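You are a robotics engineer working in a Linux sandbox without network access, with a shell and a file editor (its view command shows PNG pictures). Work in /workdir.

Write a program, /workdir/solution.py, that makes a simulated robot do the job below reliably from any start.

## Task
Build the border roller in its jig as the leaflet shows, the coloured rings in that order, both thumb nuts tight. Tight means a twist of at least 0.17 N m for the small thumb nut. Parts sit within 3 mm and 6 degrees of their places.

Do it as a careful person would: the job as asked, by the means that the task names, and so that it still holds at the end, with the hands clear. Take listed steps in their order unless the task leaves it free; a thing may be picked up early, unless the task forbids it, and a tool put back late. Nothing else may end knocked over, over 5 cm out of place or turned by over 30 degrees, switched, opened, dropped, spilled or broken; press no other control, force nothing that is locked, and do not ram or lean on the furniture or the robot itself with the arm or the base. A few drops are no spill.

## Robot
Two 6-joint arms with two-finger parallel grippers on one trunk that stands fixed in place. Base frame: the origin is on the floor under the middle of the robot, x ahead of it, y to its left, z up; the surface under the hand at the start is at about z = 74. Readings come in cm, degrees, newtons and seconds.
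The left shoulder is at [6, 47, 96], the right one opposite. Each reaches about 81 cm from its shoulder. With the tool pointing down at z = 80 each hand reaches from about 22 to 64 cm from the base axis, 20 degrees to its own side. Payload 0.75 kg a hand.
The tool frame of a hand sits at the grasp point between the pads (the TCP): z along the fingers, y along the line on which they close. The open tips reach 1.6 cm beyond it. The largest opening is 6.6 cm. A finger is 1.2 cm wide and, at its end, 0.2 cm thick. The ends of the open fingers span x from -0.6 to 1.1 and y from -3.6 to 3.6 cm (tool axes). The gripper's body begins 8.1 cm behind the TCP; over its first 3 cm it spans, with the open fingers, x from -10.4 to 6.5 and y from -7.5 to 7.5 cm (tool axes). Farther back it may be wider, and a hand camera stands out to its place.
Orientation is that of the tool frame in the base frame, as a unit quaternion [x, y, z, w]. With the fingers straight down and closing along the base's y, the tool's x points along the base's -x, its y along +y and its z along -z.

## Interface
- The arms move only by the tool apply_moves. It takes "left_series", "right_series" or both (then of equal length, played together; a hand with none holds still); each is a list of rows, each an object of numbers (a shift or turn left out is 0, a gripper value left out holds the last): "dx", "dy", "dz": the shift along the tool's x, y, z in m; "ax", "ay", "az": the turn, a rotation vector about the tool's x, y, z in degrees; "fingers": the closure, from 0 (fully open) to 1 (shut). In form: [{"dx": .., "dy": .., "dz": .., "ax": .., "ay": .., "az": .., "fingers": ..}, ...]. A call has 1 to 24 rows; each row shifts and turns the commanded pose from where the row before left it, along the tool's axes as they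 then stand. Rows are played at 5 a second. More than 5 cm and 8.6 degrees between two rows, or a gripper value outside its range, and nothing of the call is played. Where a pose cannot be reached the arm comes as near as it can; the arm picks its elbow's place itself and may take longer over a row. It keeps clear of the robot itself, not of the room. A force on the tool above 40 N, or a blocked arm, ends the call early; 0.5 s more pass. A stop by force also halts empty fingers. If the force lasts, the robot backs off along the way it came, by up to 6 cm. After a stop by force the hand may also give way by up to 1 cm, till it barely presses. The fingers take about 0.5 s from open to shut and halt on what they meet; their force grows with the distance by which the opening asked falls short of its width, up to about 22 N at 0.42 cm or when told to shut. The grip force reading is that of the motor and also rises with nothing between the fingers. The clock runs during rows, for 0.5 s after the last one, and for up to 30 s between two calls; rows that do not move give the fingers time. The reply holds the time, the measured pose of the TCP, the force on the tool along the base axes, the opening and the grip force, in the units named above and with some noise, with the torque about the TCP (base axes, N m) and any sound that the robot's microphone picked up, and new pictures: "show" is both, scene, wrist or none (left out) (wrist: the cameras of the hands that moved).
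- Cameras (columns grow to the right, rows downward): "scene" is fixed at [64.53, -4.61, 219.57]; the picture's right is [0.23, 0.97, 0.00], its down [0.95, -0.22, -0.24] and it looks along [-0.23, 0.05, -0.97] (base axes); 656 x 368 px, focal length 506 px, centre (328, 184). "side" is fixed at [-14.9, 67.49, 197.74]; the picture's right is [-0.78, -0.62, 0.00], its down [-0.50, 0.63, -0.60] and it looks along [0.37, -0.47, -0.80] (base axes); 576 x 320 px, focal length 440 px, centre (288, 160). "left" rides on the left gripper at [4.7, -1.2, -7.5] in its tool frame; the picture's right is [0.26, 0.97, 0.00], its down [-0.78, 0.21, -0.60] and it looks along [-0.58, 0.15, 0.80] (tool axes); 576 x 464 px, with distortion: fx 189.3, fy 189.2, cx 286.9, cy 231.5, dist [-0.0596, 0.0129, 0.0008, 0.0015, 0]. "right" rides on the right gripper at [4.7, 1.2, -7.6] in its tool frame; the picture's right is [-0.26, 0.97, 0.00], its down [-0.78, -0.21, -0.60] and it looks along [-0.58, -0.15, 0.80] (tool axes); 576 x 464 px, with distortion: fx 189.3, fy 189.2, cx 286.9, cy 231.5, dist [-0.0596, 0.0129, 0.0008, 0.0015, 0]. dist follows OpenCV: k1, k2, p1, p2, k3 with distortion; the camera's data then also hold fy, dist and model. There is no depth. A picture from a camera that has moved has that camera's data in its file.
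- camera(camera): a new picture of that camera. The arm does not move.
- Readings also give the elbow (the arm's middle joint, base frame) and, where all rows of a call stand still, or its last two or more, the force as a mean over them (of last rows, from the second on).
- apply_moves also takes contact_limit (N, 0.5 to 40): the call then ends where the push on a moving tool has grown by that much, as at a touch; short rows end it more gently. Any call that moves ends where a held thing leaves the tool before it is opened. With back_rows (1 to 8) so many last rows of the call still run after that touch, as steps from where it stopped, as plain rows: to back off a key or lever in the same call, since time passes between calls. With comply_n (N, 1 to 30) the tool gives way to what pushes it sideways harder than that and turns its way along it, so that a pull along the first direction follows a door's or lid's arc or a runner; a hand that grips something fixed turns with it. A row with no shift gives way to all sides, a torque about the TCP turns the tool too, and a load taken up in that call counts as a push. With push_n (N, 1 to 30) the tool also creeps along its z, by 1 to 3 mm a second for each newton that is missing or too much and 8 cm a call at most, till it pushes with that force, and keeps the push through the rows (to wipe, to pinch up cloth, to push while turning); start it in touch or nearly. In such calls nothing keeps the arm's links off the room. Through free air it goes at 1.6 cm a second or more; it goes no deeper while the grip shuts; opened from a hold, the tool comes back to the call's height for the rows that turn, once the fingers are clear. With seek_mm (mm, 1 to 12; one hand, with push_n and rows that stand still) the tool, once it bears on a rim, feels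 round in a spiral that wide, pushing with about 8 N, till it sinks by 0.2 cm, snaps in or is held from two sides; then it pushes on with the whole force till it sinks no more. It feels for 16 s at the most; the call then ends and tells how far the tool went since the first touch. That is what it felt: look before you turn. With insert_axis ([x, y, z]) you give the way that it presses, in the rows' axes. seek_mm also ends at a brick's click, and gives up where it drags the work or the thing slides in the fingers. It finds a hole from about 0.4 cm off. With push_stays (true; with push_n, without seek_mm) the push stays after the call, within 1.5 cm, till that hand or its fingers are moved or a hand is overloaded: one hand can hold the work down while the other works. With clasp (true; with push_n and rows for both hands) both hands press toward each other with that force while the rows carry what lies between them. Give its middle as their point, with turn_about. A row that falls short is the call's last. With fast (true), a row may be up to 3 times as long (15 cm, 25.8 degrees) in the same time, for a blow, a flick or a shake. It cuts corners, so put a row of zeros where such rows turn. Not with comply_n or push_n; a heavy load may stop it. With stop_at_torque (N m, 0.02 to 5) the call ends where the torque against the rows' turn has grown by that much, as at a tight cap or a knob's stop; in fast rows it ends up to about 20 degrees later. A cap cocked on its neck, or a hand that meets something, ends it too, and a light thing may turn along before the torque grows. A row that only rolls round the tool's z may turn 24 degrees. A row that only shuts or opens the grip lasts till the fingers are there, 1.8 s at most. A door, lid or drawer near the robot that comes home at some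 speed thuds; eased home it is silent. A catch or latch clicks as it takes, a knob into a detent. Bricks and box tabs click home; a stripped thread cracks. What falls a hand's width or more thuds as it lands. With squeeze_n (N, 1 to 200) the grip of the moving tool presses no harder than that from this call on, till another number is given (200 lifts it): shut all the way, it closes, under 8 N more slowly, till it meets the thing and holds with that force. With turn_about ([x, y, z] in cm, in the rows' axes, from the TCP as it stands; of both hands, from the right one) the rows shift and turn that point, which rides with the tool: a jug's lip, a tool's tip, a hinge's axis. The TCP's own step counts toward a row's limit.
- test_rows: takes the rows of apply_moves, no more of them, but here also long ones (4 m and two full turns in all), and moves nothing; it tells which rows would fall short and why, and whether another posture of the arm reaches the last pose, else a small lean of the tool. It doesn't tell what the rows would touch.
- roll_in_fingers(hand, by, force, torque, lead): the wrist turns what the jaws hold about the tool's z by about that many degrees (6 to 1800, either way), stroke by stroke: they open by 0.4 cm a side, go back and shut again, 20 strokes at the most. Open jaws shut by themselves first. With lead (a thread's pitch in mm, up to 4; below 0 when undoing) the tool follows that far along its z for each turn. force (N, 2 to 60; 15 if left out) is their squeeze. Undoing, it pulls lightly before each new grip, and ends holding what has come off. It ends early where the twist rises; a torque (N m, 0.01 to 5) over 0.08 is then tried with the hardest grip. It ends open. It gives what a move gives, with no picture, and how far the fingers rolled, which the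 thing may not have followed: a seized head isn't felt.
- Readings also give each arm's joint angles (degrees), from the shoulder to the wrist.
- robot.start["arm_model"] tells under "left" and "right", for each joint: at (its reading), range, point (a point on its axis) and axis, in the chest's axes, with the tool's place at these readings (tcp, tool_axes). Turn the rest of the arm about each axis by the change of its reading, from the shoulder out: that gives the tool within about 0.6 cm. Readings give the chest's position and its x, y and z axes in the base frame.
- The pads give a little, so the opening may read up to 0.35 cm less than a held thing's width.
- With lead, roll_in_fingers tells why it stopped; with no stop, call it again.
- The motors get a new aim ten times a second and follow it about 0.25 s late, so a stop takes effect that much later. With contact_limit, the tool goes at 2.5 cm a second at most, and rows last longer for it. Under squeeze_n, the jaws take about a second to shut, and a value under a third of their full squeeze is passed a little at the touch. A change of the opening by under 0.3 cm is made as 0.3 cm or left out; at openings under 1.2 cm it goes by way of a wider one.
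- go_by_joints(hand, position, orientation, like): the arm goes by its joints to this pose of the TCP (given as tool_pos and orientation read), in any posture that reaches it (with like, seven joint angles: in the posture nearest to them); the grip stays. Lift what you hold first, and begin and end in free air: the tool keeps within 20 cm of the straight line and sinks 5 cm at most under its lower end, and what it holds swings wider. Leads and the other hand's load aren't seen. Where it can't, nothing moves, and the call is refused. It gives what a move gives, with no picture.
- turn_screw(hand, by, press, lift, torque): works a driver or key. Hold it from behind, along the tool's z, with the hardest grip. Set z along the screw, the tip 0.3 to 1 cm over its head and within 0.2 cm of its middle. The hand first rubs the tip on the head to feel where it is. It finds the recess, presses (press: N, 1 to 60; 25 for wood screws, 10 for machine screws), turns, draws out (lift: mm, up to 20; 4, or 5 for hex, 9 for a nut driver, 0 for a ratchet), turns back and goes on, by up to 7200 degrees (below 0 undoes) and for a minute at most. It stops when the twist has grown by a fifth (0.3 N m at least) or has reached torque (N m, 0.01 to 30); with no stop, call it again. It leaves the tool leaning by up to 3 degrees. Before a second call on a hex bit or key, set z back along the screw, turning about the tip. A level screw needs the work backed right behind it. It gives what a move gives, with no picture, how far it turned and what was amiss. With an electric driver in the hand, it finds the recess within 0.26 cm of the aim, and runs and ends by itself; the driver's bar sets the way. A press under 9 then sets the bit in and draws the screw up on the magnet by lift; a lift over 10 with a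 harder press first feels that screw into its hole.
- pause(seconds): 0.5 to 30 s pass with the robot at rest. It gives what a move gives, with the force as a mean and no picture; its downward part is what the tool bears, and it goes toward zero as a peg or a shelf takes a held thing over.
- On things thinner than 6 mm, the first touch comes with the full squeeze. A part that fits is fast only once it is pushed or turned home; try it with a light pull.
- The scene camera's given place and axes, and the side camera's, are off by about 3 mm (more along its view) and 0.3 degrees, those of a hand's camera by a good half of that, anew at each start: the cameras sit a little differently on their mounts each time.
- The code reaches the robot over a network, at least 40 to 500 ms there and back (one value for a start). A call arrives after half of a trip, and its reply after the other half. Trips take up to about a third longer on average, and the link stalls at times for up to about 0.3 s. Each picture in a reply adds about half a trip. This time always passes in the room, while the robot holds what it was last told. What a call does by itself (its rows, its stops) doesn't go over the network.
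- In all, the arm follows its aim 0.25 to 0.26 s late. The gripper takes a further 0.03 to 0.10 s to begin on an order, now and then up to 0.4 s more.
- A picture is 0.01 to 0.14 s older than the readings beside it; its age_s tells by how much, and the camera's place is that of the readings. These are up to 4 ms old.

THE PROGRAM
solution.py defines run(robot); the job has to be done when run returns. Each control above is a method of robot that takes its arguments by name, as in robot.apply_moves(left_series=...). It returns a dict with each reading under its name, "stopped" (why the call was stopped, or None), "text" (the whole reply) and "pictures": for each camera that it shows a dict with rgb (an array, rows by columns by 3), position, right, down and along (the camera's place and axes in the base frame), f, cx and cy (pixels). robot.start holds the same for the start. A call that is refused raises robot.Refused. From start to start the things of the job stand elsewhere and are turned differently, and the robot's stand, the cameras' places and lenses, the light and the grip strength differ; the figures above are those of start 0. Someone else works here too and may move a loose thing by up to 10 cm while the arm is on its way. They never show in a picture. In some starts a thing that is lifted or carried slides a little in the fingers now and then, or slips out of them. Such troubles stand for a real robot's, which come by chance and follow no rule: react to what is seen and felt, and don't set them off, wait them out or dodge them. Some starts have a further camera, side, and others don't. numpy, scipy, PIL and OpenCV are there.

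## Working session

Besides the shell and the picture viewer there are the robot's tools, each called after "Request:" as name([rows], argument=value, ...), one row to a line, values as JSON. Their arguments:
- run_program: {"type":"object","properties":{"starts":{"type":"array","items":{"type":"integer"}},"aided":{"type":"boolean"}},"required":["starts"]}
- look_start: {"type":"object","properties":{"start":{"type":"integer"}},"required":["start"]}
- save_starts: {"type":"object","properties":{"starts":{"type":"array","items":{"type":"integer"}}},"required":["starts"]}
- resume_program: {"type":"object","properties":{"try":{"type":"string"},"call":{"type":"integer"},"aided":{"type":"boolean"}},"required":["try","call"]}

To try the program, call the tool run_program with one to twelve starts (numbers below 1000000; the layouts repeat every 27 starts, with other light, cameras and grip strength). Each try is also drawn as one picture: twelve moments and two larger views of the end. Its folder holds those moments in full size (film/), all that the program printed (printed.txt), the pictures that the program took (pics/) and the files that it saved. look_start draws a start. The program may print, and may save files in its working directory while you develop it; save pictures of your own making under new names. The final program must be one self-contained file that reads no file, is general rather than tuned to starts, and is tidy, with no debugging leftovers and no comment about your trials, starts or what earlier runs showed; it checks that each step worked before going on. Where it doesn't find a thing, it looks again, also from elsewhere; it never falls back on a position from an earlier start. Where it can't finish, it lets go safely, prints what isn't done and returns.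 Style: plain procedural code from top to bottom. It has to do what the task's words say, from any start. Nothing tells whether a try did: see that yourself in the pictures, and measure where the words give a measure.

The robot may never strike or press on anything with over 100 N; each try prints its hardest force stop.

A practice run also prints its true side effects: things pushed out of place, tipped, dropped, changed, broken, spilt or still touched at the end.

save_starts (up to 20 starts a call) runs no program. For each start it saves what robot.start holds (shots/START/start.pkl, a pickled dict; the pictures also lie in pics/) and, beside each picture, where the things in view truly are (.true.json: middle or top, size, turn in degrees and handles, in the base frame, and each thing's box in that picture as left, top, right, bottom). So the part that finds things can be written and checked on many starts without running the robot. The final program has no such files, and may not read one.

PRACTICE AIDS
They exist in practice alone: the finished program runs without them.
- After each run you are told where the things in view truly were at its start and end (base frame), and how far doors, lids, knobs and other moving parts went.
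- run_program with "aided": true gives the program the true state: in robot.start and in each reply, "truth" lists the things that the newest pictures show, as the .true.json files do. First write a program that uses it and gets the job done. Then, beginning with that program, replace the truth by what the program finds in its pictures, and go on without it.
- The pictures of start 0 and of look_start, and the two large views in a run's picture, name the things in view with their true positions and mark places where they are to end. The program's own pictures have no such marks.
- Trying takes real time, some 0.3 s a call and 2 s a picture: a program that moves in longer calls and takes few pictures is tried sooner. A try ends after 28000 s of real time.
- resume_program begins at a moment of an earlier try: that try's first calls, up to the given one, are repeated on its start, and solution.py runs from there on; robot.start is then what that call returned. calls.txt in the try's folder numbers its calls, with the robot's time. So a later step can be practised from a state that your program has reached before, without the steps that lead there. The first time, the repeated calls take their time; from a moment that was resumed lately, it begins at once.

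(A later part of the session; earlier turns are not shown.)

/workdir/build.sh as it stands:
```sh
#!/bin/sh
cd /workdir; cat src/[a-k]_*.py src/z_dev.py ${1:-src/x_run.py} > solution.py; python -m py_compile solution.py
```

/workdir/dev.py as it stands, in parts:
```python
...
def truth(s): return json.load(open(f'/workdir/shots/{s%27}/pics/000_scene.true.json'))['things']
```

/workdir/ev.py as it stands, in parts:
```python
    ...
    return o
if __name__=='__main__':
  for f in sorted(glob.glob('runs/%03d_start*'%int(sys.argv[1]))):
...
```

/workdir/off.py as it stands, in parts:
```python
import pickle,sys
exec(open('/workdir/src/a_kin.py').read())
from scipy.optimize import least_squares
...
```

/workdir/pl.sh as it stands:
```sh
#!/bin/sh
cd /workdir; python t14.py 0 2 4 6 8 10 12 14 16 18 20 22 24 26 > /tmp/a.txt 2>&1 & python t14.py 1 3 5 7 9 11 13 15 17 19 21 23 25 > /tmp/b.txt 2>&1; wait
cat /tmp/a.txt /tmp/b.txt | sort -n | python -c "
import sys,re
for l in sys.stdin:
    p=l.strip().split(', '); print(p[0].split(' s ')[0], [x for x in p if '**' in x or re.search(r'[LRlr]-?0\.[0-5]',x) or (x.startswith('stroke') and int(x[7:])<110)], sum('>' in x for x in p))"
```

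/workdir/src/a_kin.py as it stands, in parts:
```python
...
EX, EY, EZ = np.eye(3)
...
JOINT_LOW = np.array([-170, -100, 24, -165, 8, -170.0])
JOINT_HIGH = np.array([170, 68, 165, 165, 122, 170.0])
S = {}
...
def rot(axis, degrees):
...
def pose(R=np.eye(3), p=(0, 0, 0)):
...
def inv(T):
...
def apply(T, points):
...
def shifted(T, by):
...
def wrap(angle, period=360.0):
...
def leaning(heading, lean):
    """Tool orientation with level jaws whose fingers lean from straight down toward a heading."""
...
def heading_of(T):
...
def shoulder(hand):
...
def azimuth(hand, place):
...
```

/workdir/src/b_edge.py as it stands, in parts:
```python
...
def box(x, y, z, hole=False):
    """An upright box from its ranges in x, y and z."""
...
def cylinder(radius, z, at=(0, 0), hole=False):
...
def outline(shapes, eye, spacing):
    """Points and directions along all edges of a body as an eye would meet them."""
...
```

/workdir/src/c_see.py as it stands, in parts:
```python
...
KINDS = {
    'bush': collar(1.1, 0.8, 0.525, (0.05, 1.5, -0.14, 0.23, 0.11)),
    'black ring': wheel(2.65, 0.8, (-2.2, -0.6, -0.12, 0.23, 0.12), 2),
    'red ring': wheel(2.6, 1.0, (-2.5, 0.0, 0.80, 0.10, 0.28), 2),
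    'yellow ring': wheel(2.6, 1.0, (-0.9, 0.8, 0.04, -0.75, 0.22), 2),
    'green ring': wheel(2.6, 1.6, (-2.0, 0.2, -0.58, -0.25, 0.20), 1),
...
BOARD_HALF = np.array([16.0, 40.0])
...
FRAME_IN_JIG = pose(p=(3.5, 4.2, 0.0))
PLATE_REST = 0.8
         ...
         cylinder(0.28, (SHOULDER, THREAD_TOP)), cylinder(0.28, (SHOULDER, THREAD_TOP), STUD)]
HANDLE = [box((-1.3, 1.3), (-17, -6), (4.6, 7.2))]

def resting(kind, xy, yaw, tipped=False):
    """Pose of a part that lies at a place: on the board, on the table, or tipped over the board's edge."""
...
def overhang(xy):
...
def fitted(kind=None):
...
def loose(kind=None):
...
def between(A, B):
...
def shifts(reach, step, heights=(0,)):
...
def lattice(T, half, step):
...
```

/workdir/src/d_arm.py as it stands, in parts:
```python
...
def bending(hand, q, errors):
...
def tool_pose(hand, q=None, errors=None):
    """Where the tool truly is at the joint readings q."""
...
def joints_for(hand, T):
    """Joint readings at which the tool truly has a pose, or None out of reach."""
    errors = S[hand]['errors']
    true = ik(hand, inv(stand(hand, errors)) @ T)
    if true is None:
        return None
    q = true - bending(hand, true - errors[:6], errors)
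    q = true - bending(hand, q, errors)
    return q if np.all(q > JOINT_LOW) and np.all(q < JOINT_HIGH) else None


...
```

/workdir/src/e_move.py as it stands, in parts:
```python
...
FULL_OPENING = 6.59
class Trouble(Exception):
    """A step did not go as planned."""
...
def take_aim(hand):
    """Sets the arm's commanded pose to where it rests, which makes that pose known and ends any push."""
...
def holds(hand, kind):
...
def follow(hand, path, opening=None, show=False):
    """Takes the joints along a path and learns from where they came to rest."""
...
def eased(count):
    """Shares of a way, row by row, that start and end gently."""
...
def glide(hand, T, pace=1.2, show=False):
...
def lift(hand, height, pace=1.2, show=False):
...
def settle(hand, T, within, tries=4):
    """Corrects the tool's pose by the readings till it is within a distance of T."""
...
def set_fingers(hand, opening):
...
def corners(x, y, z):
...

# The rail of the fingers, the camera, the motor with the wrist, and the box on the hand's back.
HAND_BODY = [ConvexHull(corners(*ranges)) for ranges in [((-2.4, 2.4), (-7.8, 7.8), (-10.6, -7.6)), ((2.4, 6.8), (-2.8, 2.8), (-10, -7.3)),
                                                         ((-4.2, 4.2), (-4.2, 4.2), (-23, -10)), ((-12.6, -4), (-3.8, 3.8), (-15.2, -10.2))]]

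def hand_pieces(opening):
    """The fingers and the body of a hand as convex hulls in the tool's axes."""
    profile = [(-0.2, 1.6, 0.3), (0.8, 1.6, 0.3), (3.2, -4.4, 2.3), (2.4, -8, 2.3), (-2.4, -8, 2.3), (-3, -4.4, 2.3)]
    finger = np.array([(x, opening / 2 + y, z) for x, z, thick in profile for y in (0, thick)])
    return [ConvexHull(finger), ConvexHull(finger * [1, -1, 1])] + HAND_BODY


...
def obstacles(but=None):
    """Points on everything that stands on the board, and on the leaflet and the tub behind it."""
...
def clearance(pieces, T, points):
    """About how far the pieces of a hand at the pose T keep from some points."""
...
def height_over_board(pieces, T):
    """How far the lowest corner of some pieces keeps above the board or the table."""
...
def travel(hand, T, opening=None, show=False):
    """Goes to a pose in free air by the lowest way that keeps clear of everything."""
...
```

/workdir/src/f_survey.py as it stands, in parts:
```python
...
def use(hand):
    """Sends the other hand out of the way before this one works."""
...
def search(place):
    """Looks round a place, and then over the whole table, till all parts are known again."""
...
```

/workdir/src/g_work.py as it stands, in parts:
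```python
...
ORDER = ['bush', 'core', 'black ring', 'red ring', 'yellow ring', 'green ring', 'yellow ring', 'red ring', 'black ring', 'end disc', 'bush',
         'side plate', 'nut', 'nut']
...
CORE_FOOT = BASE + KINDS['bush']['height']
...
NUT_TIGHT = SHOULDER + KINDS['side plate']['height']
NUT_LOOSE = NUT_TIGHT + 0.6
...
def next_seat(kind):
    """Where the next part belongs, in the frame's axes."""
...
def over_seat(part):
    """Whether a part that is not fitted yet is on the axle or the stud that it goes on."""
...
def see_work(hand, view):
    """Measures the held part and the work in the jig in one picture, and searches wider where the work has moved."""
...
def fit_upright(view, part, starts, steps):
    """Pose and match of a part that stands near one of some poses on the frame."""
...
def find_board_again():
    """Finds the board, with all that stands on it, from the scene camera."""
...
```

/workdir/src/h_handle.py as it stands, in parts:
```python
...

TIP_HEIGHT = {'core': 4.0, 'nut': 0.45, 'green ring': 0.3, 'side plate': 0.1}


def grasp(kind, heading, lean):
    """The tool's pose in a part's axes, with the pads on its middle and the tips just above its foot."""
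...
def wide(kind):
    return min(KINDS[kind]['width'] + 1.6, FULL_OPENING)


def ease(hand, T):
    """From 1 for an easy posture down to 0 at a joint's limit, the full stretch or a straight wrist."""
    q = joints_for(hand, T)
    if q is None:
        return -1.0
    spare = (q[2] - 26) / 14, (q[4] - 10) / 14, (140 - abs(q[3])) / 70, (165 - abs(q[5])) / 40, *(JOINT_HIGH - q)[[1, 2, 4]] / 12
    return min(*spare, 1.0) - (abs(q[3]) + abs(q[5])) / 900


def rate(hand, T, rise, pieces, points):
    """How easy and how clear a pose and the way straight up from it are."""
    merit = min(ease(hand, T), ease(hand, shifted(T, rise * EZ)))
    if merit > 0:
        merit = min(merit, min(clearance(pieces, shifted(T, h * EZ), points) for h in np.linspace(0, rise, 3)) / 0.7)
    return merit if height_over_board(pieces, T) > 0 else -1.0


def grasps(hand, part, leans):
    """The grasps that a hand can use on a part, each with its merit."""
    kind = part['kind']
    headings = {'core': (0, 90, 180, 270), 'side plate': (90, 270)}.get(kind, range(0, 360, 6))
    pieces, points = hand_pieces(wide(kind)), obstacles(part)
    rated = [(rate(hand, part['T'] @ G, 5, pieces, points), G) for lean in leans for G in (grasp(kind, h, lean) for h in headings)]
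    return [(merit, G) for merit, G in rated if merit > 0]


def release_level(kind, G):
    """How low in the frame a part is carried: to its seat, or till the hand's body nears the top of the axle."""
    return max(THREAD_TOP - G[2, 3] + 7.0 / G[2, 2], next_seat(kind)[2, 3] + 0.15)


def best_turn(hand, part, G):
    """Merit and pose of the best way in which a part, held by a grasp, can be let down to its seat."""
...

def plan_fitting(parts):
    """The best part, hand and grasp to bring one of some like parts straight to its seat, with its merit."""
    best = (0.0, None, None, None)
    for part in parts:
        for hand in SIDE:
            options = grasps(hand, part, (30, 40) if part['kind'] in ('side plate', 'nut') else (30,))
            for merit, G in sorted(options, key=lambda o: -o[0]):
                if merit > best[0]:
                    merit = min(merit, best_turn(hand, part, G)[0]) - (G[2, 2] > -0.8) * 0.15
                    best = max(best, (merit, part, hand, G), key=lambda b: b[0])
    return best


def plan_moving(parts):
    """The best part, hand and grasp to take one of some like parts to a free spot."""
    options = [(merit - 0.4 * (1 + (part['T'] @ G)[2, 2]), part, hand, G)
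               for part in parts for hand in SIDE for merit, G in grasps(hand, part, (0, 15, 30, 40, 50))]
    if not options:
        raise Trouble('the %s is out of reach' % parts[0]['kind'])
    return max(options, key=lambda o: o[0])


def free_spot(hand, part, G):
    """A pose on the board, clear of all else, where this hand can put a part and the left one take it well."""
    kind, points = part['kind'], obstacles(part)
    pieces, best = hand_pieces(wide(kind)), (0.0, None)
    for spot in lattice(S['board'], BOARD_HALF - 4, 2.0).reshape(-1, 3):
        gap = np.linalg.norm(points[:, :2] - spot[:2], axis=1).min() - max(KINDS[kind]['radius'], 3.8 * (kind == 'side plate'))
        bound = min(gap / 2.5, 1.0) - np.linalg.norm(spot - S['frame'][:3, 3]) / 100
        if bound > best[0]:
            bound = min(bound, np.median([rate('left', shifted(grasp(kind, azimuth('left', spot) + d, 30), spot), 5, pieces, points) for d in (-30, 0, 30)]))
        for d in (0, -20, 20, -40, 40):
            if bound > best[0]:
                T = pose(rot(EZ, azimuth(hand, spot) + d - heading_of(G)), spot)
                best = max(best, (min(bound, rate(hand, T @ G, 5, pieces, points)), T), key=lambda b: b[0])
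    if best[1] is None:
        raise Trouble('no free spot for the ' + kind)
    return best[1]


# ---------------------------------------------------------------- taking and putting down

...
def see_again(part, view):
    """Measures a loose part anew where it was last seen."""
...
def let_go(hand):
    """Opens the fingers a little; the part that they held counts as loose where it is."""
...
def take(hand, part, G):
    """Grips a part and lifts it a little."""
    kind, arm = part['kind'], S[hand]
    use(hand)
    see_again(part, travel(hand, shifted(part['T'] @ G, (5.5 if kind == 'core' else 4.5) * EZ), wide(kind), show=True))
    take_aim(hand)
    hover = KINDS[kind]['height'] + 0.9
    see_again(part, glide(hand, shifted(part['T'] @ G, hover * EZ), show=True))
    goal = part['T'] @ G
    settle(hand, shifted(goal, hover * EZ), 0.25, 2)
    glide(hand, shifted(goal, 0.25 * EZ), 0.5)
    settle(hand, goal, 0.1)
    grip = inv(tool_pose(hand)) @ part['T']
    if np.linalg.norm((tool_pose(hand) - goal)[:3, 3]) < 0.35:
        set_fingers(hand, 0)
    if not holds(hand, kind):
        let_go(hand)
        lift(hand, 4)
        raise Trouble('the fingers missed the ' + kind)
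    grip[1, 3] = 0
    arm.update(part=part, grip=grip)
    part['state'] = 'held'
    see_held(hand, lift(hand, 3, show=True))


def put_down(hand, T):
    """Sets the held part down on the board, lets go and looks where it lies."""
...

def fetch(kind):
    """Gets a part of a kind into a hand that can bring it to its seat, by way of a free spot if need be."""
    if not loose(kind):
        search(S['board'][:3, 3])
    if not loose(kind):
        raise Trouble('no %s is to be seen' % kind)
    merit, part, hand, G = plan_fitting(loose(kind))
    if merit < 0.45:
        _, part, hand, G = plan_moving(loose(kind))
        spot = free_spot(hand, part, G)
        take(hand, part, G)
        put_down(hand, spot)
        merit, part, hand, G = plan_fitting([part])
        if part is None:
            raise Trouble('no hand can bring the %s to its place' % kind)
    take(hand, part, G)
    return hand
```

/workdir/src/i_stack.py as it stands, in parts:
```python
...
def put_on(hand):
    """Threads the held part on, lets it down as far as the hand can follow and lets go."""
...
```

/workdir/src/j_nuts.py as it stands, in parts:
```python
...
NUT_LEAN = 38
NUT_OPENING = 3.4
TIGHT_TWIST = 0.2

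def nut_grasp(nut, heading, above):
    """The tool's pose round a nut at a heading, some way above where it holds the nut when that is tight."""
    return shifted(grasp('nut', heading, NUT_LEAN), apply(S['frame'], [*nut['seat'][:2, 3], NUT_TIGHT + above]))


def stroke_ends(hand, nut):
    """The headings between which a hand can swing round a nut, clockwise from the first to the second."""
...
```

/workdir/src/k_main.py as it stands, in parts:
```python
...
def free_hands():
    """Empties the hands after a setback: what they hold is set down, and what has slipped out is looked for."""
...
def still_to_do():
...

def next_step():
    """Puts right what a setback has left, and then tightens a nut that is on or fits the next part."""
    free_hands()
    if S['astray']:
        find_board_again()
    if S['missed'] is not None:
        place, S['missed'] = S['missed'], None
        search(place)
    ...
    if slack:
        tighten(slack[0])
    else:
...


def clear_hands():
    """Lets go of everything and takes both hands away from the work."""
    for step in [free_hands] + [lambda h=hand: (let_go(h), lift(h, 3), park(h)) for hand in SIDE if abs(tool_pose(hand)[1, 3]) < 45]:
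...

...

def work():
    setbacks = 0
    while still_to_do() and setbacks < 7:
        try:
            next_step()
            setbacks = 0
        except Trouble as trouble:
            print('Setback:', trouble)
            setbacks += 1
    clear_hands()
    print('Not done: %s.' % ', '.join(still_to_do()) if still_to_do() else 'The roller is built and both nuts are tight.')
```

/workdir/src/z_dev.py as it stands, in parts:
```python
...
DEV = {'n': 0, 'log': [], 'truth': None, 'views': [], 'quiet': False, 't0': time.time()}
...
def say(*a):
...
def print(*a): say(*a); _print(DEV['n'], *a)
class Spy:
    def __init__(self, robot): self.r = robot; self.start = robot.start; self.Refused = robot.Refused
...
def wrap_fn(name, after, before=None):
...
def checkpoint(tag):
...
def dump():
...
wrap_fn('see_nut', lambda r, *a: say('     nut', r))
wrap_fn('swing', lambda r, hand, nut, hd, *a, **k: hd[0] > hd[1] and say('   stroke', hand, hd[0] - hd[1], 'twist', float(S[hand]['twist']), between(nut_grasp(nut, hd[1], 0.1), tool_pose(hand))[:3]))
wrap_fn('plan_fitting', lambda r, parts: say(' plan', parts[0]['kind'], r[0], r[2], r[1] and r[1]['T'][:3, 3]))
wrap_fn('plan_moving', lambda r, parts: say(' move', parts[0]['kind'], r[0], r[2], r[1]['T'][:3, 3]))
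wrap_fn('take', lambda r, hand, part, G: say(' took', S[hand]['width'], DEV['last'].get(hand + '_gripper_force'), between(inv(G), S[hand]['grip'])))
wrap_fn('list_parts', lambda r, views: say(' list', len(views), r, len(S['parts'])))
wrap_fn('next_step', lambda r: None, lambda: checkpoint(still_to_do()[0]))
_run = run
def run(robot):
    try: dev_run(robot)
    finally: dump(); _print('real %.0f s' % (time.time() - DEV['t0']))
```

View /workdir/v/a.png

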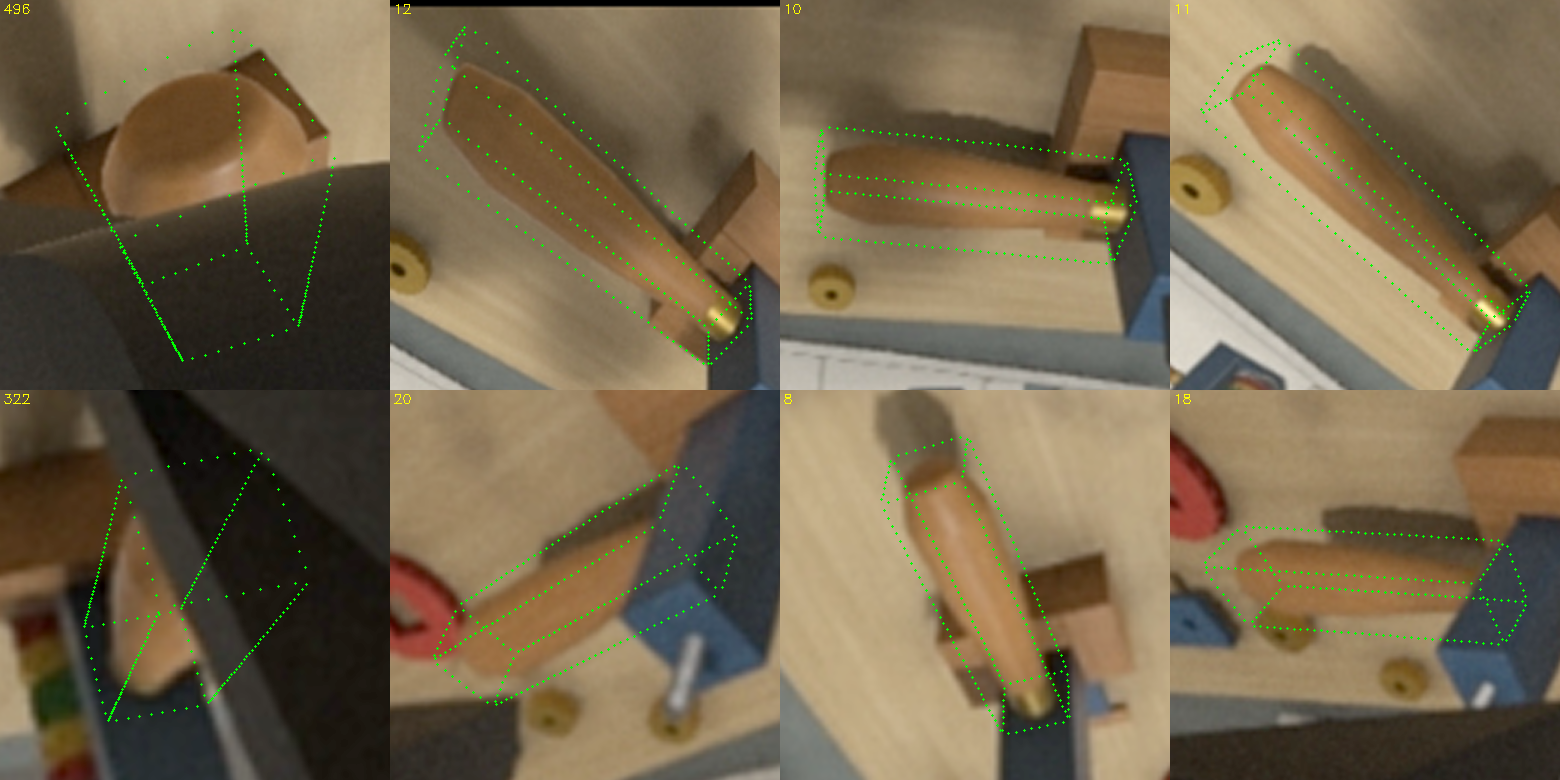

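```bash
cd /workdir; python - <<'E'
def sub(f,a,b,n=1):
    s=open('src/'+f).read(); assert s.count(a)>=1,(f,a); open('src/'+f,'w').write(s.replace(a,b) if n==0 else s.replace(a,b,n))
def cut(f,a,b,new):
    s=open('src/'+f).read(); i=s.index(a); j=s.index(b,i) if b else len(s); open('src/'+f,'w').write(s[:i]+new+s[j:])
sub('a_kin.py',"JOINT_HIGH = np.array([170, 68,","JOINT_HIGH = np.array([170, 69.5,")
sub('c_see.py',"HANDLE = [box((-1.3, 1.3), (-17, -6), (4.6, 7.2))]","HANDLE = [box((-x, x), (-17, -6), (5.9 - z, 5.9 + z)) for x, z in ((1.15, 0.5), (0.5, 1.15))]")
sub('d_arm.py',"return q if np.all(q > JOINT_LOW) and np.all(q < JOINT_HIGH) else None","return q if np.all(q > JOINT_LOW) and np.all(np.maximum(q, true) < JOINT_HIGH) else None")
sub('e_move.py',"((-2.4, 2.4), (-7.8, 7.8), (-10.6, -7.6))","((-2.3, 2.3), (-7.6, 7.6), (-10.6, -7.9))")
cut('h_handle.py','def ease(','def release_level','''def ease(hand, T):
    """From 1 for an easy posture down to 0 at a joint's limit, the full stretch or a straight wrist."""
    q = joints_for(hand, T)
    if q is None:
        return -1.0
    high = JOINT_HIGH - np.maximum(q, q + bending(hand, q, S[hand]['errors']))
    spare = (q[2] - 26) / 14, (q[4] - 10) / 14, (140 - abs(q[3])) / 70, (165 - abs(q[5])) / 40, high[1] / 5, high[2] / 12, high[4] / 12
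    return min(*spare, 1.0) - (abs(q[3]) + abs(q[5])) / 900


def rate(hand, T, rise, pieces, points):
    """How easy and how clear a pose and the way straight up from it are."""
    merit = ease(hand, T)
    if merit <= 0 or height_over_board(pieces, T) < 0:
        return -1.0
    merit = min(merit, ease(hand, shifted(T, rise * EZ)))
    return min([merit] + [clearance(pieces, shifted(T, h * EZ), points) / 0.7 for h in np.linspace(0, rise, 3) if merit > 0])


def grasps(hand, part, leans, points):
    """The grasps that a hand can use on a part, each with its merit."""
    kind, pieces = part['kind'], hand_pieces(wide(part['kind']))
    headings = {'core': [(90 * k + d, abs(d) / 50) for k in range(4) for d in (-18, -9, 0, 9, 18)],
                'side plate': [(90, 0), (270, 0)]}.get(kind, [(heading, 0) for heading in range(0, 360, 6)])
    options = [(grasp(kind, heading, lean), askew + max(lean - 30, 0) / 100) for lean in leans for heading, askew in headings]
    rated = [(rate(hand, part['T'] @ G, 5, pieces, points) * (1 - flaw), G) for G, flaw in options]
    return [(merit, G) for merit, G in rated if merit > 0]


''')
cut('h_handle.py','def plan_fitting','# ---------------------------------------------------------------- taking and','''def plan_fitting(parts):
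    """The best part, hand and grasp to bring one of some like parts straight to its seat, with its merit."""
    best = (0.0, None, None, None)
    for part in parts:
        for hand in SIDE:
            options = grasps(hand, part, (30, 40, 50) if part['kind'] in ('side plate', 'nut') else (30, 38), obstacles(part))
            for merit, G in sorted(options, key=lambda o: -o[0]):
                if merit > best[0]:
                    merit = min(merit, best_turn(hand, part, G)[0] * (G[2, 2] / -0.87))
                    best = max(best, (merit, part, hand, G), key=lambda b: b[0])
    return best


def plan_moving(part, points):
    """The best hand and grasp just to pick a part up, with its merit."""
    options = [(merit, hand, G) for hand in SIDE for merit, G in grasps(hand, part, (10, 20, 30, 40, 50), points)]
    return max(options, key=lambda o: o[0], default=(0.0, None, None))


def handiness(hand, kind, T, points):
    """How well a hand can take a part that lies at a pose, when it comes about straight from its shoulder."""
    pieces, facing = hand_pieces(wide(kind)), azimuth(hand, T[:3, 3])
    if kind == 'side plate':
        return max(rate(hand, T @ grasp(kind, heading, 40), 5, pieces, points) for heading in (90, 270))
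    return np.median([rate(hand, shifted(grasp(kind, facing + d, 30), T[:3, 3]), 5, pieces, points) for d in (-30, 0, 30)])


def free_spot(hand, part, G):
    """A pose on the board, clear of all else, where this hand can put a part and the one nearest to its seat take it."""
    kind, points = part['kind'], np.r_[obstacles(part), roller_points()]
    taker = min(SIDE, key=lambda h: np.linalg.norm((S['frame'] @ next_seat(kind))[:3, 3] - shoulder(h)))
    pieces, best = hand_pieces(wide(kind)), (-1.0, None)
    for spot in lattice(S['board'], BOARD_HALF - 4, 2.0).reshape(-1, 3):
        gap = np.linalg.norm(points[:, :2] - spot[:2], axis=1).min() - max(KINDS[kind]['radius'], 3.8 * (kind == 'side plate'))
        bound = min(gap / 2.5, 1.0) - np.linalg.norm(spot - S['frame'][:3, 3]) / 100
        for d in (0, -20, 20, -40, 40, -60, 60):
            T = pose(rot(EZ, azimuth(hand, spot) + d - heading_of(G)), spot)
            merit = min(bound, rate(hand, T @ G, 5, pieces, points)) if bound > max(best[0], 0) else -1
            if merit > max(best[0], 0):
                best = max(best, (min(merit, max(handiness(taker, kind, T, points), merit / 10)), T), key=lambda b: b[0])
    if best[1] is None:
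        raise Trouble('no free spot for the ' + kind)
    return best[1]


def roller_points():
    """Points on the roller as it will stand when it is built."""
    return apply(S['frame'], np.concatenate([outline([cylinder(2.65, (z, z + 1))], np.zeros(3), 0.6)[0] for z in range(2, 10, 2)]))


def plan_drag(part):
    """Hand, tool pose and shift by which the shut fingertips, set in a part's hole, draw it to where it can be taken."""
    kind, points, pieces = part['kind'], obstacles(part), hand_pieces(0)
    info, place = KINDS[kind], part['T'][:3, 3]
    low, built = points[points[:, 2] < place[2] + info['height'] + 0.3, :2], np.r_[points, roller_points()]
    ways = []
    for way in (length * rot(EZ, turn) @ EX for turn in range(0, 360, 15) for length in (2, 4, 6.5, 9, 12)):
        path = place[:2] + np.linspace(0.2, 1, 8)[:, None] * way[:2]
        free = np.linalg.norm(low - path[:, None], axis=2).min() > info['radius'] + 0.3
        if free and all((overhang(xy) < -0.5) == (overhang(place[:2]) < 0) for xy in path):
            poses = [(hand, shifted(grasp(kind, azimuth(hand, place + way) + d, lean), place + way))
                     for hand in SIDE for d in range(-45, 46, 15) for lean in (30, 45)]
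            ways.append((max(rate(hand, T, 5, hand_pieces(wide(kind)), built) for hand, T in poses) - np.linalg.norm(way) / 40, way))
    starts, tips = [], corners((-0.1, 0.7), (0,), (1.6,))
    for hand in SIDE:
        for R in (leaning(azimuth(hand, place) + d, lean) @ rot(EZ, roll) for d in range(-50, 51, 10) for lean in range(20, 56, 7) for roll in range(-105, 106, 15)):
            T = pose(R, place + (info['height'] - DRAG_DEPTH) * EZ - min(tips @ R.T, key=lambda tip: tip[2]))
            starts.append((rate(hand, T, 4, pieces, points), hand, T))
    best = (0.0, None, None, None)
    for merit, hand, T in sorted(starts, key=lambda s: -s[0])[:30]:
        for gain, way in sorted(ways, key=lambda w: -w[0]):
            if min(merit, gain) > best[0]:
                along = [rate(hand, shifted(T, share * way), 3, pieces, points) for share in (0.25, 0.5, 0.75, 1)]
                best = max(best, (min(merit, gain, *along), hand, T, way), key=lambda b: b[0])
    return best


''')
sub('h_handle.py',"'side plate': 0.1}\n","'side plate': 0.1}\nDRAG_DEPTH = 0.4\n")
sub('h_handle.py',"return min(KINDS[kind]['width'] + 1.6, FULL_OPENING)","return min(KINDS[kind]['width'] + 1.4, FULL_OPENING)")
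E
cat > t14.py <<'E'
exec(open('dev.py').read())
# offline planning check on all layouts using the truth
def setup(s):
    tr=truth(s); b=[t for t in tr if 'board' in t['name']][0]['centre']
    S.clear(); S.update(board=pose(p=[b[0],b[1],74.9]),parts=[]); S['frame']=S['board']@FRAME_IN_JIG; S['jig']=S['board']
    for h in SIDE: S[h]={'errors':np.zeros(21),'part':None}
    for t in tr:
        k=[k for k in KINDS if all(w in t['name'] for w in k.split())]
        if not k: continue
        k=k[0]; T=resting(k,t['centre'][:2],t['yaw']+90*(k=='side plate'),t['tilt']>3)
        if k=='side plate': T[2,3]+=PLATE_REST
        S['parts'].append(dict(kind=k,T=T,state='loose'))
def relocate(part):
    m1,hand,G=plan_moving(part,obstacles(part)); txt=''
    if m1<0.4:
        t0=time.time(); m,h,T,way=plan_drag(part)
        txt='[pinch%.2f drag %s%.2f'%(m1,(h or '-')[0],m)
        if m>m1:
            part['T']=shifted(part['T'],way); txt+=' lean%.0f roll%.0f way %.0f %.0f %.0fs]'%(np.degrees(np.arccos(-T[2,2])),np.degrees(np.arctan2(T[2,1],-T[2,0])),*way[:2],time.time()-t0)
            m1,hand,G=plan_moving(part,obstacles(part))
    if hand is None: raise Trouble(txt+' out of reach')
    part['T']=free_spot(hand,part,G)
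    return txt+'%s%.1f>'%(hand[0],m1)
if __name__=='__main__':
 for s in map(int,sys.argv[1:]):
    setup(s); o=[]; t0=time.time()
    for i,k in enumerate(ORDER):
        if i==2:
            for p in loose():
                if np.linalg.norm((p['T']-S['frame'])[:2,3])<20 and plan_moving(p,np.r_[obstacles(p),roller_points()])[0]<0.5:
                    try: o.append('early '+p['kind']+' '+relocate(p))
                    except Trouble as t: o.append('**early %s %s'%(p['kind'],t))
        parts=loose(k)
        if not parts: o.append(k+' none'); continue
        m,part,hand,G=plan_fitting(parts); txt=''
        try:
          if m<0.55:
            txt='(%.1f)'%m
            part=max(parts,key=lambda p:plan_moving(p,obstacles(p))[0]); txt+=relocate(part)
            m,p2,hand,G=plan_fitting([part])
            if p2 is None: raise Trouble('second')
          T=best_turn(hand,part,G)[1]; hd=heading_of(T@G)-azimuth(hand,T[:3,3])
          o.append('%s %s%s%.1f/%.0f'%(k[:3],txt,hand[0].upper(),m,np.degrees(np.arccos(-G[2,2]))))
        except Trouble as t:
          part=parts[0]; o.append('**%s %s %s'%(k,t,part['T'][:3,3])); T=S['frame']@next_seat(k)
        part.update(seat=inv(S['frame'])@T,T=T,state='fitted')
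        if k=='nut': o.append('stroke %d'%max(np.subtract(*stroke_ends(h,part)) for h in SIDE))
    print(s,S['board'][:2,3],int(time.time()-t0),'s',', '.join(o),flush=True)
E
sed -i "s/if '\*\*' in x or/if '**' in x or 'early' in x or/" pl.sh; ./pl.sh
```

```text
0 [41.  4.] 20 [] 3
1 [46. -1.] 13 [] 1
2 [41.  4.] 19 [] 3
3 [51. -1.] 17 ['early bush [pinch0.19 drag l0.59 lean48 roll15 way 0 6 2s]l1.0>', 'stroke 90', 'stroke 100'] 4
4 [51. -1.] 15 ['stroke 90', 'stroke 100'] 3
5 [46. -1.] 10 [] 1
6 [46. -1.] 11 [] 1
7 [46. -1.] 16 ['early bush [pinch0.00 drag l0.78 lean48 roll0 way 0 9 6s]l1.0>'] 2
8 [46. -1.] 13 [] 2
9 [46.  4.] 23 ['early nut [pinch0.00 drag r0.63 lean34 roll-90 way 1 -4 5s]r1.0>'] 4
10 [46.  4.] 35 ['early black ring r0.5>', 'early nut [pinch0.00 drag l0.68 lean55 roll-60 way 0 9 6s]l1.0>'] 7
11 [46. -1.] 11 [] 1
12 [46. -1.] 14 [] 3
13 [46. -1.] 9 [] 0
14 [41.  4.] 12 ['early nut l0.9>'] 2
15 [41. -6.] 15 [] 2
16 [46. -1.] 11 ['early nut r0.4>', 'early nut l0.6>'] 3
17 [46. -1.] 11 [] 2
18 [41.  4.] 16 [] 2
19 [46.  4.] 14 ['early nut l0.7>'] 3
20 [46. -1.] 15 ['early black ring [pinch0.00 drag l0.15 lean48 roll-45 way 0 9 3s]l1.0>'] 3
21 [46. -1.] 9 [] 1
22 [51. -1.] 15 ['early red ring [pinch0.00 drag r0.71 lean41 roll15 way 2 -6 4s]r0.9>', 'stroke 90', 'stroke 100'] 2
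23 [46.  4.] 17 [] 3
24 [46. -1.] 19 ['early bush [pinch0.00 drag r0.00 lean48 roll30 way 2 -6 4s]r0.9>'] 3
25 [46. -1.] 17 ['early nut l0.6>'] 3
26 [46. -1.] 17 [] 3
```

```bash
cd /workdir; python - <<'E'
exec(open('/dev/stdin').read()) if 0 else None
open('ed.py','w').write('''def sub(f,a,b,n=1):
    s=open('/workdir/src/'+f).read(); assert s.count(a)>=1,(f,a); open('/workdir/src/'+f,'w').write(s.replace(a,b) if n==0 else s.replace(a,b,n))
def cut(f,a,b,new):
    s=open('/workdir/src/'+f).read(); i=s.index(a); j=s.index(b,i) if b else len(s); open('/workdir/src/'+f,'w').write(s[:i]+new+s[j:])
''')
from ed import *
cut('e_move.py','# The rail of','def hand_pieces','''# The rail of the fingers, the camera, the motor, the wrist, and the box on the hand's back.
HAND_BODY = [ConvexHull(corners(*ranges)) for ranges in [
    ((-2.3, 2.3), (-7.6, 7.6), (-10.6, -7.9)), ((2.3, 6.7), (-2.6, 2.6), (-10, -7.5)), ((-4, 3.2), (-2.2, 2.2), (-14, -9)),
    ((-3.8, 3.8), (-3.8, 3.8), (-23, -13.5)), ((-12.6, -4), (-3.6, 3.6), (-15.2, -10.2))]]


''')
E
cat > t31.py <<'E'
import sys
exec(open('t14.py').read().split("if __name__")[0])
for s,kind,xy in [(20,'black ring',(59.6,-.3)),(24,'bush',(59,-.9)),(9,'nut',(58,-.9))]:
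    setup(s)
    c=loose('core')[0]; c.update(state='fitted',seat=pose(p=CORE_FOOT*EZ)); c['T']=S['frame']@c['seat']
    for part in loose(kind):
      if np.linalg.norm(part['T'][:2,3]-xy)<1:
        pieces,points=hand_pieces(0),obstacles(part); place=part['T'][:3,3]; tips=corners((-0.1, 0.7), (0,), (1.6,))
        for hand in SIDE:
          res=[]
          for d in range(-50,51,5):
           for lean in range(20,66,4):
            for roll in range(-180,180,10):
                R=leaning(azimuth(hand, place) + d, lean) @ rot(EZ, roll)
                T = pose(R, place + (KINDS[kind]['height'] - DRAG_DEPTH) * EZ - min(tips @ R.T, key=lambda tip: tip[2]))
                e=ease(hand,T)
                if e<=0.1 or height_over_board(pieces,T)<0: continue
                c=[clearance([p],T,points) for p in pieces]
                res.append((round(min(e,min(c)/0.7),2),round(e,2),round(min(c),2),d,lean,roll,int(np.argmin(c))))
          print(s,kind,hand,sorted(res)[::-1][:5])
        print(plan_drag(part)[0])
E
python t31.py
```

```text
20 black ring left [(0.51, 0.55, 0.36, -20, 48, -40, 3), (0.42, 0.42, 0.42, -20, 44, -130, 3), (0.34, 0.34, 0.64, -25, 56, -50, 3), (0.3, 0.31, 0.21, -15, 40, -120, 3), (0.3, 0.3, 0.28, -25, 52, -40, 2)]
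20 black ring right [(0.28, 0.28, 0.2, 30, 52, -60, 2), (0.23, 0.23, 0.46, 30, 52, 120, 3), (0.2, 0.56, 0.14, 25, 56, 30, 2), (0.14, 0.54, 0.1, 25, 56, 40, 3), (0.13, 0.68, 0.09, 25, 52, 120, 2)]
0.3810886363082451
24 bush left [(0.36, 0.36, 0.38, -25, 56, -50, 3), (0.2, 0.32, 0.14, -25, 52, -50, 3), (0.15, 0.15, 0.49, -25, 48, -40, 3), (0.07, 0.45, 0.05, -20, 44, -130, 2), (0.01, 0.27, 0.01, -20, 44, -30, 2)]
24 bush right [(0.51, 0.51, 0.52, 30, 56, 30, 2), (0.41, 0.5, 0.29, 30, 52, 30, 3), (0.4, 0.4, 0.31, 30, 48, 20, 2), (0.38, 0.75, 0.27, 25, 56, 30, 3), (0.23, 0.23, 0.26, 35, 52, -60, 2)]
0.009615307066866181
9 nut left [(-0.74, 0.47, -0.52, -25, 44, -40, 5), (-0.76, 0.23, -0.53, -30, 48, -50, 3), (-0.76, 0.23, -0.53, -30, 48, -60, 3), (-0.91, 0.46, -0.64, -20, 40, -30, 3), (-0.93, 0.73, -0.65, -25, 48, -50, 3)]
9 nut right [(0.78, 0.88, 0.54, 30, 48, 20, 2), (0.76, 0.76, 0.61, -10, 32, -140, 2), (0.75, 0.75, 0.84, 10, 32, -110, 4), (0.75, 0.75, 0.61, 5, 32, -120, 4), (0.73, 0.73, 0.52, 0, 32, -130, 4)]
0.6251708588979505
```

```bash
cd /workdir; python - <<'E'
from ed import *
sub('h_handle.py',"for d in range(-50, 51, 10) for lean in range(20, 56, 7) for roll in range(-105, 106, 15)):",
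 "\n                  for d in range(-40, 41, 5) for lean in range(24, 57, 4) for roll in range(-120, 121, 10)):")
sub('h_handle.py',"@ rot(EZ, roll) \n","@ rot(EZ, roll)\n")
sub('h_handle.py',"starts.append((rate(hand, T, 4, pieces, points), hand, T))","starts.append((rate(hand, T, 4, pieces, points) * (0.5 - 0.6 * R[2, 2]), hand, T))")
sub('h_handle.py',"""    grip[1, 3] = 0
""","""    grip[1, 3] = 0
    if kind in ('core', 'side plate'):
        grip = grip @ pose(rot(EZ, wrap(heading_of(inv(grip)), 90)))
""")
cut('h_handle.py','def fetch(',None,'''def drag(part, hand, T, way):
    """Draws a part along the board with the shut fingertips in its hole."""
    arm, reach = S[hand], shifted(T, -part['T'][:3, 3])

    def over(height):
        return shifted(reach, part['T'][:3, 3] + height * EZ)
    use(hand)
    see_again(part, travel(hand, over(3.5), 0, show=True))
    take_aim(hand)
    see_again(part, glide(hand, over(1.5), show=True))
    settle(hand, over(DRAG_DEPTH + 0.35), 0.1)
    arm['touching'] = True
    glide(hand, over(0), 0.3)
    part['T'] = shifted(part['T'], way)
    glide(hand, over(0), 0.6)
    view = lift(hand, 3.5, show=True)
    arm['touching'] = False
    see_again(part, view)


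def relocate(part):
    """Takes a part to a free spot or, where no hand can grip it, draws it out of its corner."""
    kind = part['kind']
    merit, hand, G = plan_moving(part, obstacles(part))
    if merit < 0.3 and kind not in ('core', 'side plate') and not over_seat(part):
        better, *how = plan_drag(part)
        if better > merit:
            drag(part, *how)
            return
    if hand is None:
        raise Trouble('the %s is out of reach' % kind)
    spot = free_spot(hand, part, G)
    take(hand, part, G)
    put_down(hand, spot)
    part['relaid'] = True


def hemmed_in():
    """The loose parts that lie so close behind the jig that no hand could take them once the roller stands."""
    near = [p for p in loose() if np.linalg.norm((p['T'] - S['frame'])[:2, 3]) < 20 and not over_seat(p)]
    return [p for p in near if plan_moving(p, np.r_[obstacles(p), roller_points()])[0] < 0.45]


def fetch(kind):
    """Gets a part of a kind into a hand that can bring it to its seat, by way of a free spot if need be."""
    if not loose(kind):
        search(S['board'][:3, 3])
    if not loose(kind):
        raise Trouble('no %s is to be seen' % kind)
    for _ in range(3):
        merit, part, hand, G = plan_fitting(loose(kind))
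        if part and (merit > 0.55 or part.pop('relaid', False) or over_seat(part)):
            take(hand, part, G)
            return hand
        relocate(max(loose(kind), key=lambda p: plan_moving(p, obstacles(p))[0]))
    raise Trouble('no hand can bring the %s to its place' % kind)
''')
cut('j_nuts.py','def nut_grasp',None,'''def nut_grasp(nut, heading, above=0.0):
    """The tool's pose round a nut at a heading, some way above where it grips."""
    x, y, z = nut['seat'][:3, 3]
    return shifted(grasp('nut', heading, NUT_LEAN), apply(S['frame'], [x, y, max(z, NUT_TIGHT) - 0.05 + above]))


def stroke_ends(hand, nut):
    """The headings between which a hand can swing round a nut, clockwise from the first to the second."""
    pieces, points, middle, ends = hand_pieces(NUT_OPENING), obstacles(nut), azimuth(hand, nut['T'][:3, 3]), []
    for way in (1, -1):
        turn = 0
        while turn < 60 and rate(hand, nut_grasp(nut, middle + way * (turn + 5)), 2.5, pieces, points) > 0.2:
            turn += 5
        ends.append(middle + way * turn)
    return ends


def swing(hand, nut, start, end, show=False):
    """Swings the tool round a nut; it sinks a little as it goes clockwise."""
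    shares = eased(int(abs(end - start) / 6) + 1)
    poses = [nut_grasp(nut, start + share * (end - start), -0.08 * (share if end < start else 1 - share)) for share in shares]
    return follow(hand, [joints_for(hand, T) for T in poses], show=show)


def feel_twists(hand, nut, first, last):
    """Makes a stroke that ends in small steps, and gives the twist on the tool after each of them."""
    stops, twists = [first, *np.linspace(last + 25, last, 6)], []
    for start, end in zip(stops, stops[1:]):
        swing(hand, nut, start, end)
        twists.append(S[hand]['twist'])
    return np.array(twists)


def see_nut(nut, view):
    """Measures the work, and how far a nut is still above the side plate."""
    see_work(view['hand'], view)
    start = S['frame'] @ pose(p=[*nut['seat'][:2, 3], (NUT_TIGHT + NUT_LOOSE) / 2])
    T, match = fit_upright(view, nut, [start], shifts(0, 1, np.arange(-0.5, 0.51, 0.04)))
    if match < 0.25:
        raise Trouble('a nut is not to be seen on its thread')
    nut['seat'][2, 3] = apply(inv(S['frame']), T[:3, 3])[2]
    return nut['seat'][2, 3] - NUT_TIGHT


def tighten(nut):
    """Turns a nut down stroke by stroke, till it is seen on the plate and has twice taken the twist that makes it tight."""
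    hand = max(SIDE, key=lambda h: np.subtract(*stroke_ends(h, nut)))
    arm, (first, last) = S[hand], stroke_ends(hand, nut)
    if first - last < 35:
        raise Trouble('no hand can turn a nut')
    use(hand)
    gap = see_nut(nut, travel(hand, nut_grasp(nut, first, 3.0), NUT_OPENING, show=True))
    take_aim(hand)
    glide(hand, nut_grasp(nut, first), 0.6)
    idle = feel_twists(hand, nut, first, last).mean()
    turned, twists = 0, []
    for stroke in range(int(3600 / (first - last))):
        view = swing(hand, nut, last, first, show=stroke % 3 == 0 or gap < 0.15)
        gap = see_nut(nut, view) if view else gap
        if gap < 0.15 and sum(twist > TIGHT_TWIST for twist in twists) > 1:
            nut['tight'] = True
            lift(hand, 3.5)
            return
        if turned > 1100:
            break
        settle(hand, nut_grasp(nut, first), 0.18, 2)
        arm['touching'] = True
        set_fingers(hand, 0)
        if not holds(hand, 'nut'):
            raise Trouble('the fingers missed a nut')
        if gap < 0.15:
            twists.append(feel_twists(hand, nut, first, last).max() - idle)
            turned += first - last
        else:
            swing(hand, nut, first, last)
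        let_go(hand)
    raise Trouble('a nut does not get tight')
''')
cut('k_main.py','def next_step','def clear_hands','''def next_step(setbacks):
    """Puts right what a setback has left, and then clears the ground behind the jig, tightens a nut or fits the next part."""
    free_hands()
    if S['astray']:
        find_board_again()
    if S['missed'] is not None:
        place, S['missed'] = S['missed'], None
        search(place)
    awkward = hemmed_in() if len(fitted()) == 2 and setbacks < 4 else []
    slack = [nut for nut in fitted('nut') if not nut.get('tight')]
    if awkward:
        relocate(awkward[0])
    elif slack:
        tighten(slack[0])
    else:
        put_on(fetch(ORDER[len(fitted())]))


''')
cut('k_main.py','def work','    clear_hands()\n    print','''def work():
    setbacks = 0
    for _ in range(70):
        if not still_to_do() or setbacks > 7:
            break
        try:
            next_step(setbacks)
            setbacks = 0
        except Trouble as trouble:
            print('Setback:', trouble)
            setbacks += 1
''')
cut('z_dev.py',"wrap_fn('swing'","wrap_fn('plan_fitting'","""wrap_fn('swing', lambda r, hand, nut, a, b, **k: a - b > 40 and say('   stroke', hand, a - b, 'twist', float(S[hand]['twist']), 'w', float(S[hand]['width']), between(nut_grasp(nut, b), tool_pose(hand))[:3]))
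wrap_fn('feel_twists', lambda r, *a: say('   felt', r))
wrap_fn('plan_drag', lambda r, part: say(' drag', part['kind'], r[0], r[1], part['T'][:3, 3], r[3], r[1] and 'lean %.0f roll %.0f' % (np.degrees(np.arccos(-r[2][2, 2])), np.degrees(np.arctan2(r[2][2, 1], -r[2][2, 0])))))
wrap_fn('put_down', lambda r, hand, T: say(' put down', hand, T[:3, 3]))
""")
cut('z_dev.py',"wrap_fn('plan_moving'","wrap_fn('take'","""wrap_fn('plan_moving', lambda r, part, points: r[0] < 0.6 and say(' move', part['kind'], r[0], r[1], part['T'][:3, 3]))
""")
sub('z_dev.py',"lambda: checkpoint(still_to_do()[0]))","lambda n: (checkpoint(still_to_do()[0]), DEV.get('stop', lambda: 0)()))")
sub('z_dev.py',"    finally: dump()","    except Enough: pass\n    finally: dump()")
sub('z_dev.py',"class Spy:","class Enough(Exception): pass\ndef enough(): raise Enough\nclass Spy:")
E
cat > src/x_run.py <<'E'
def dev_run(robot):
    DEV['stop'] = lambda: (len(fitted()) >= 3 or DEV['n'] > 260) and enough()
    _run(Spy(robot))
E
./build.sh; python t14.py 20 24 9 | sed 's/, /\n/g' | grep early
```

```text
early black ring [pinch0.00 drag l0.49 lean48 roll-40 way 0 9 9s]l1.0>
early bush [pinch0.00 drag r0.35 lean48 roll20 way -0 -6 12s]r0.8>
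early nut [pinch0.00 drag r0.61 lean32 roll-110 way -1 -4 14s]r0.9>
```

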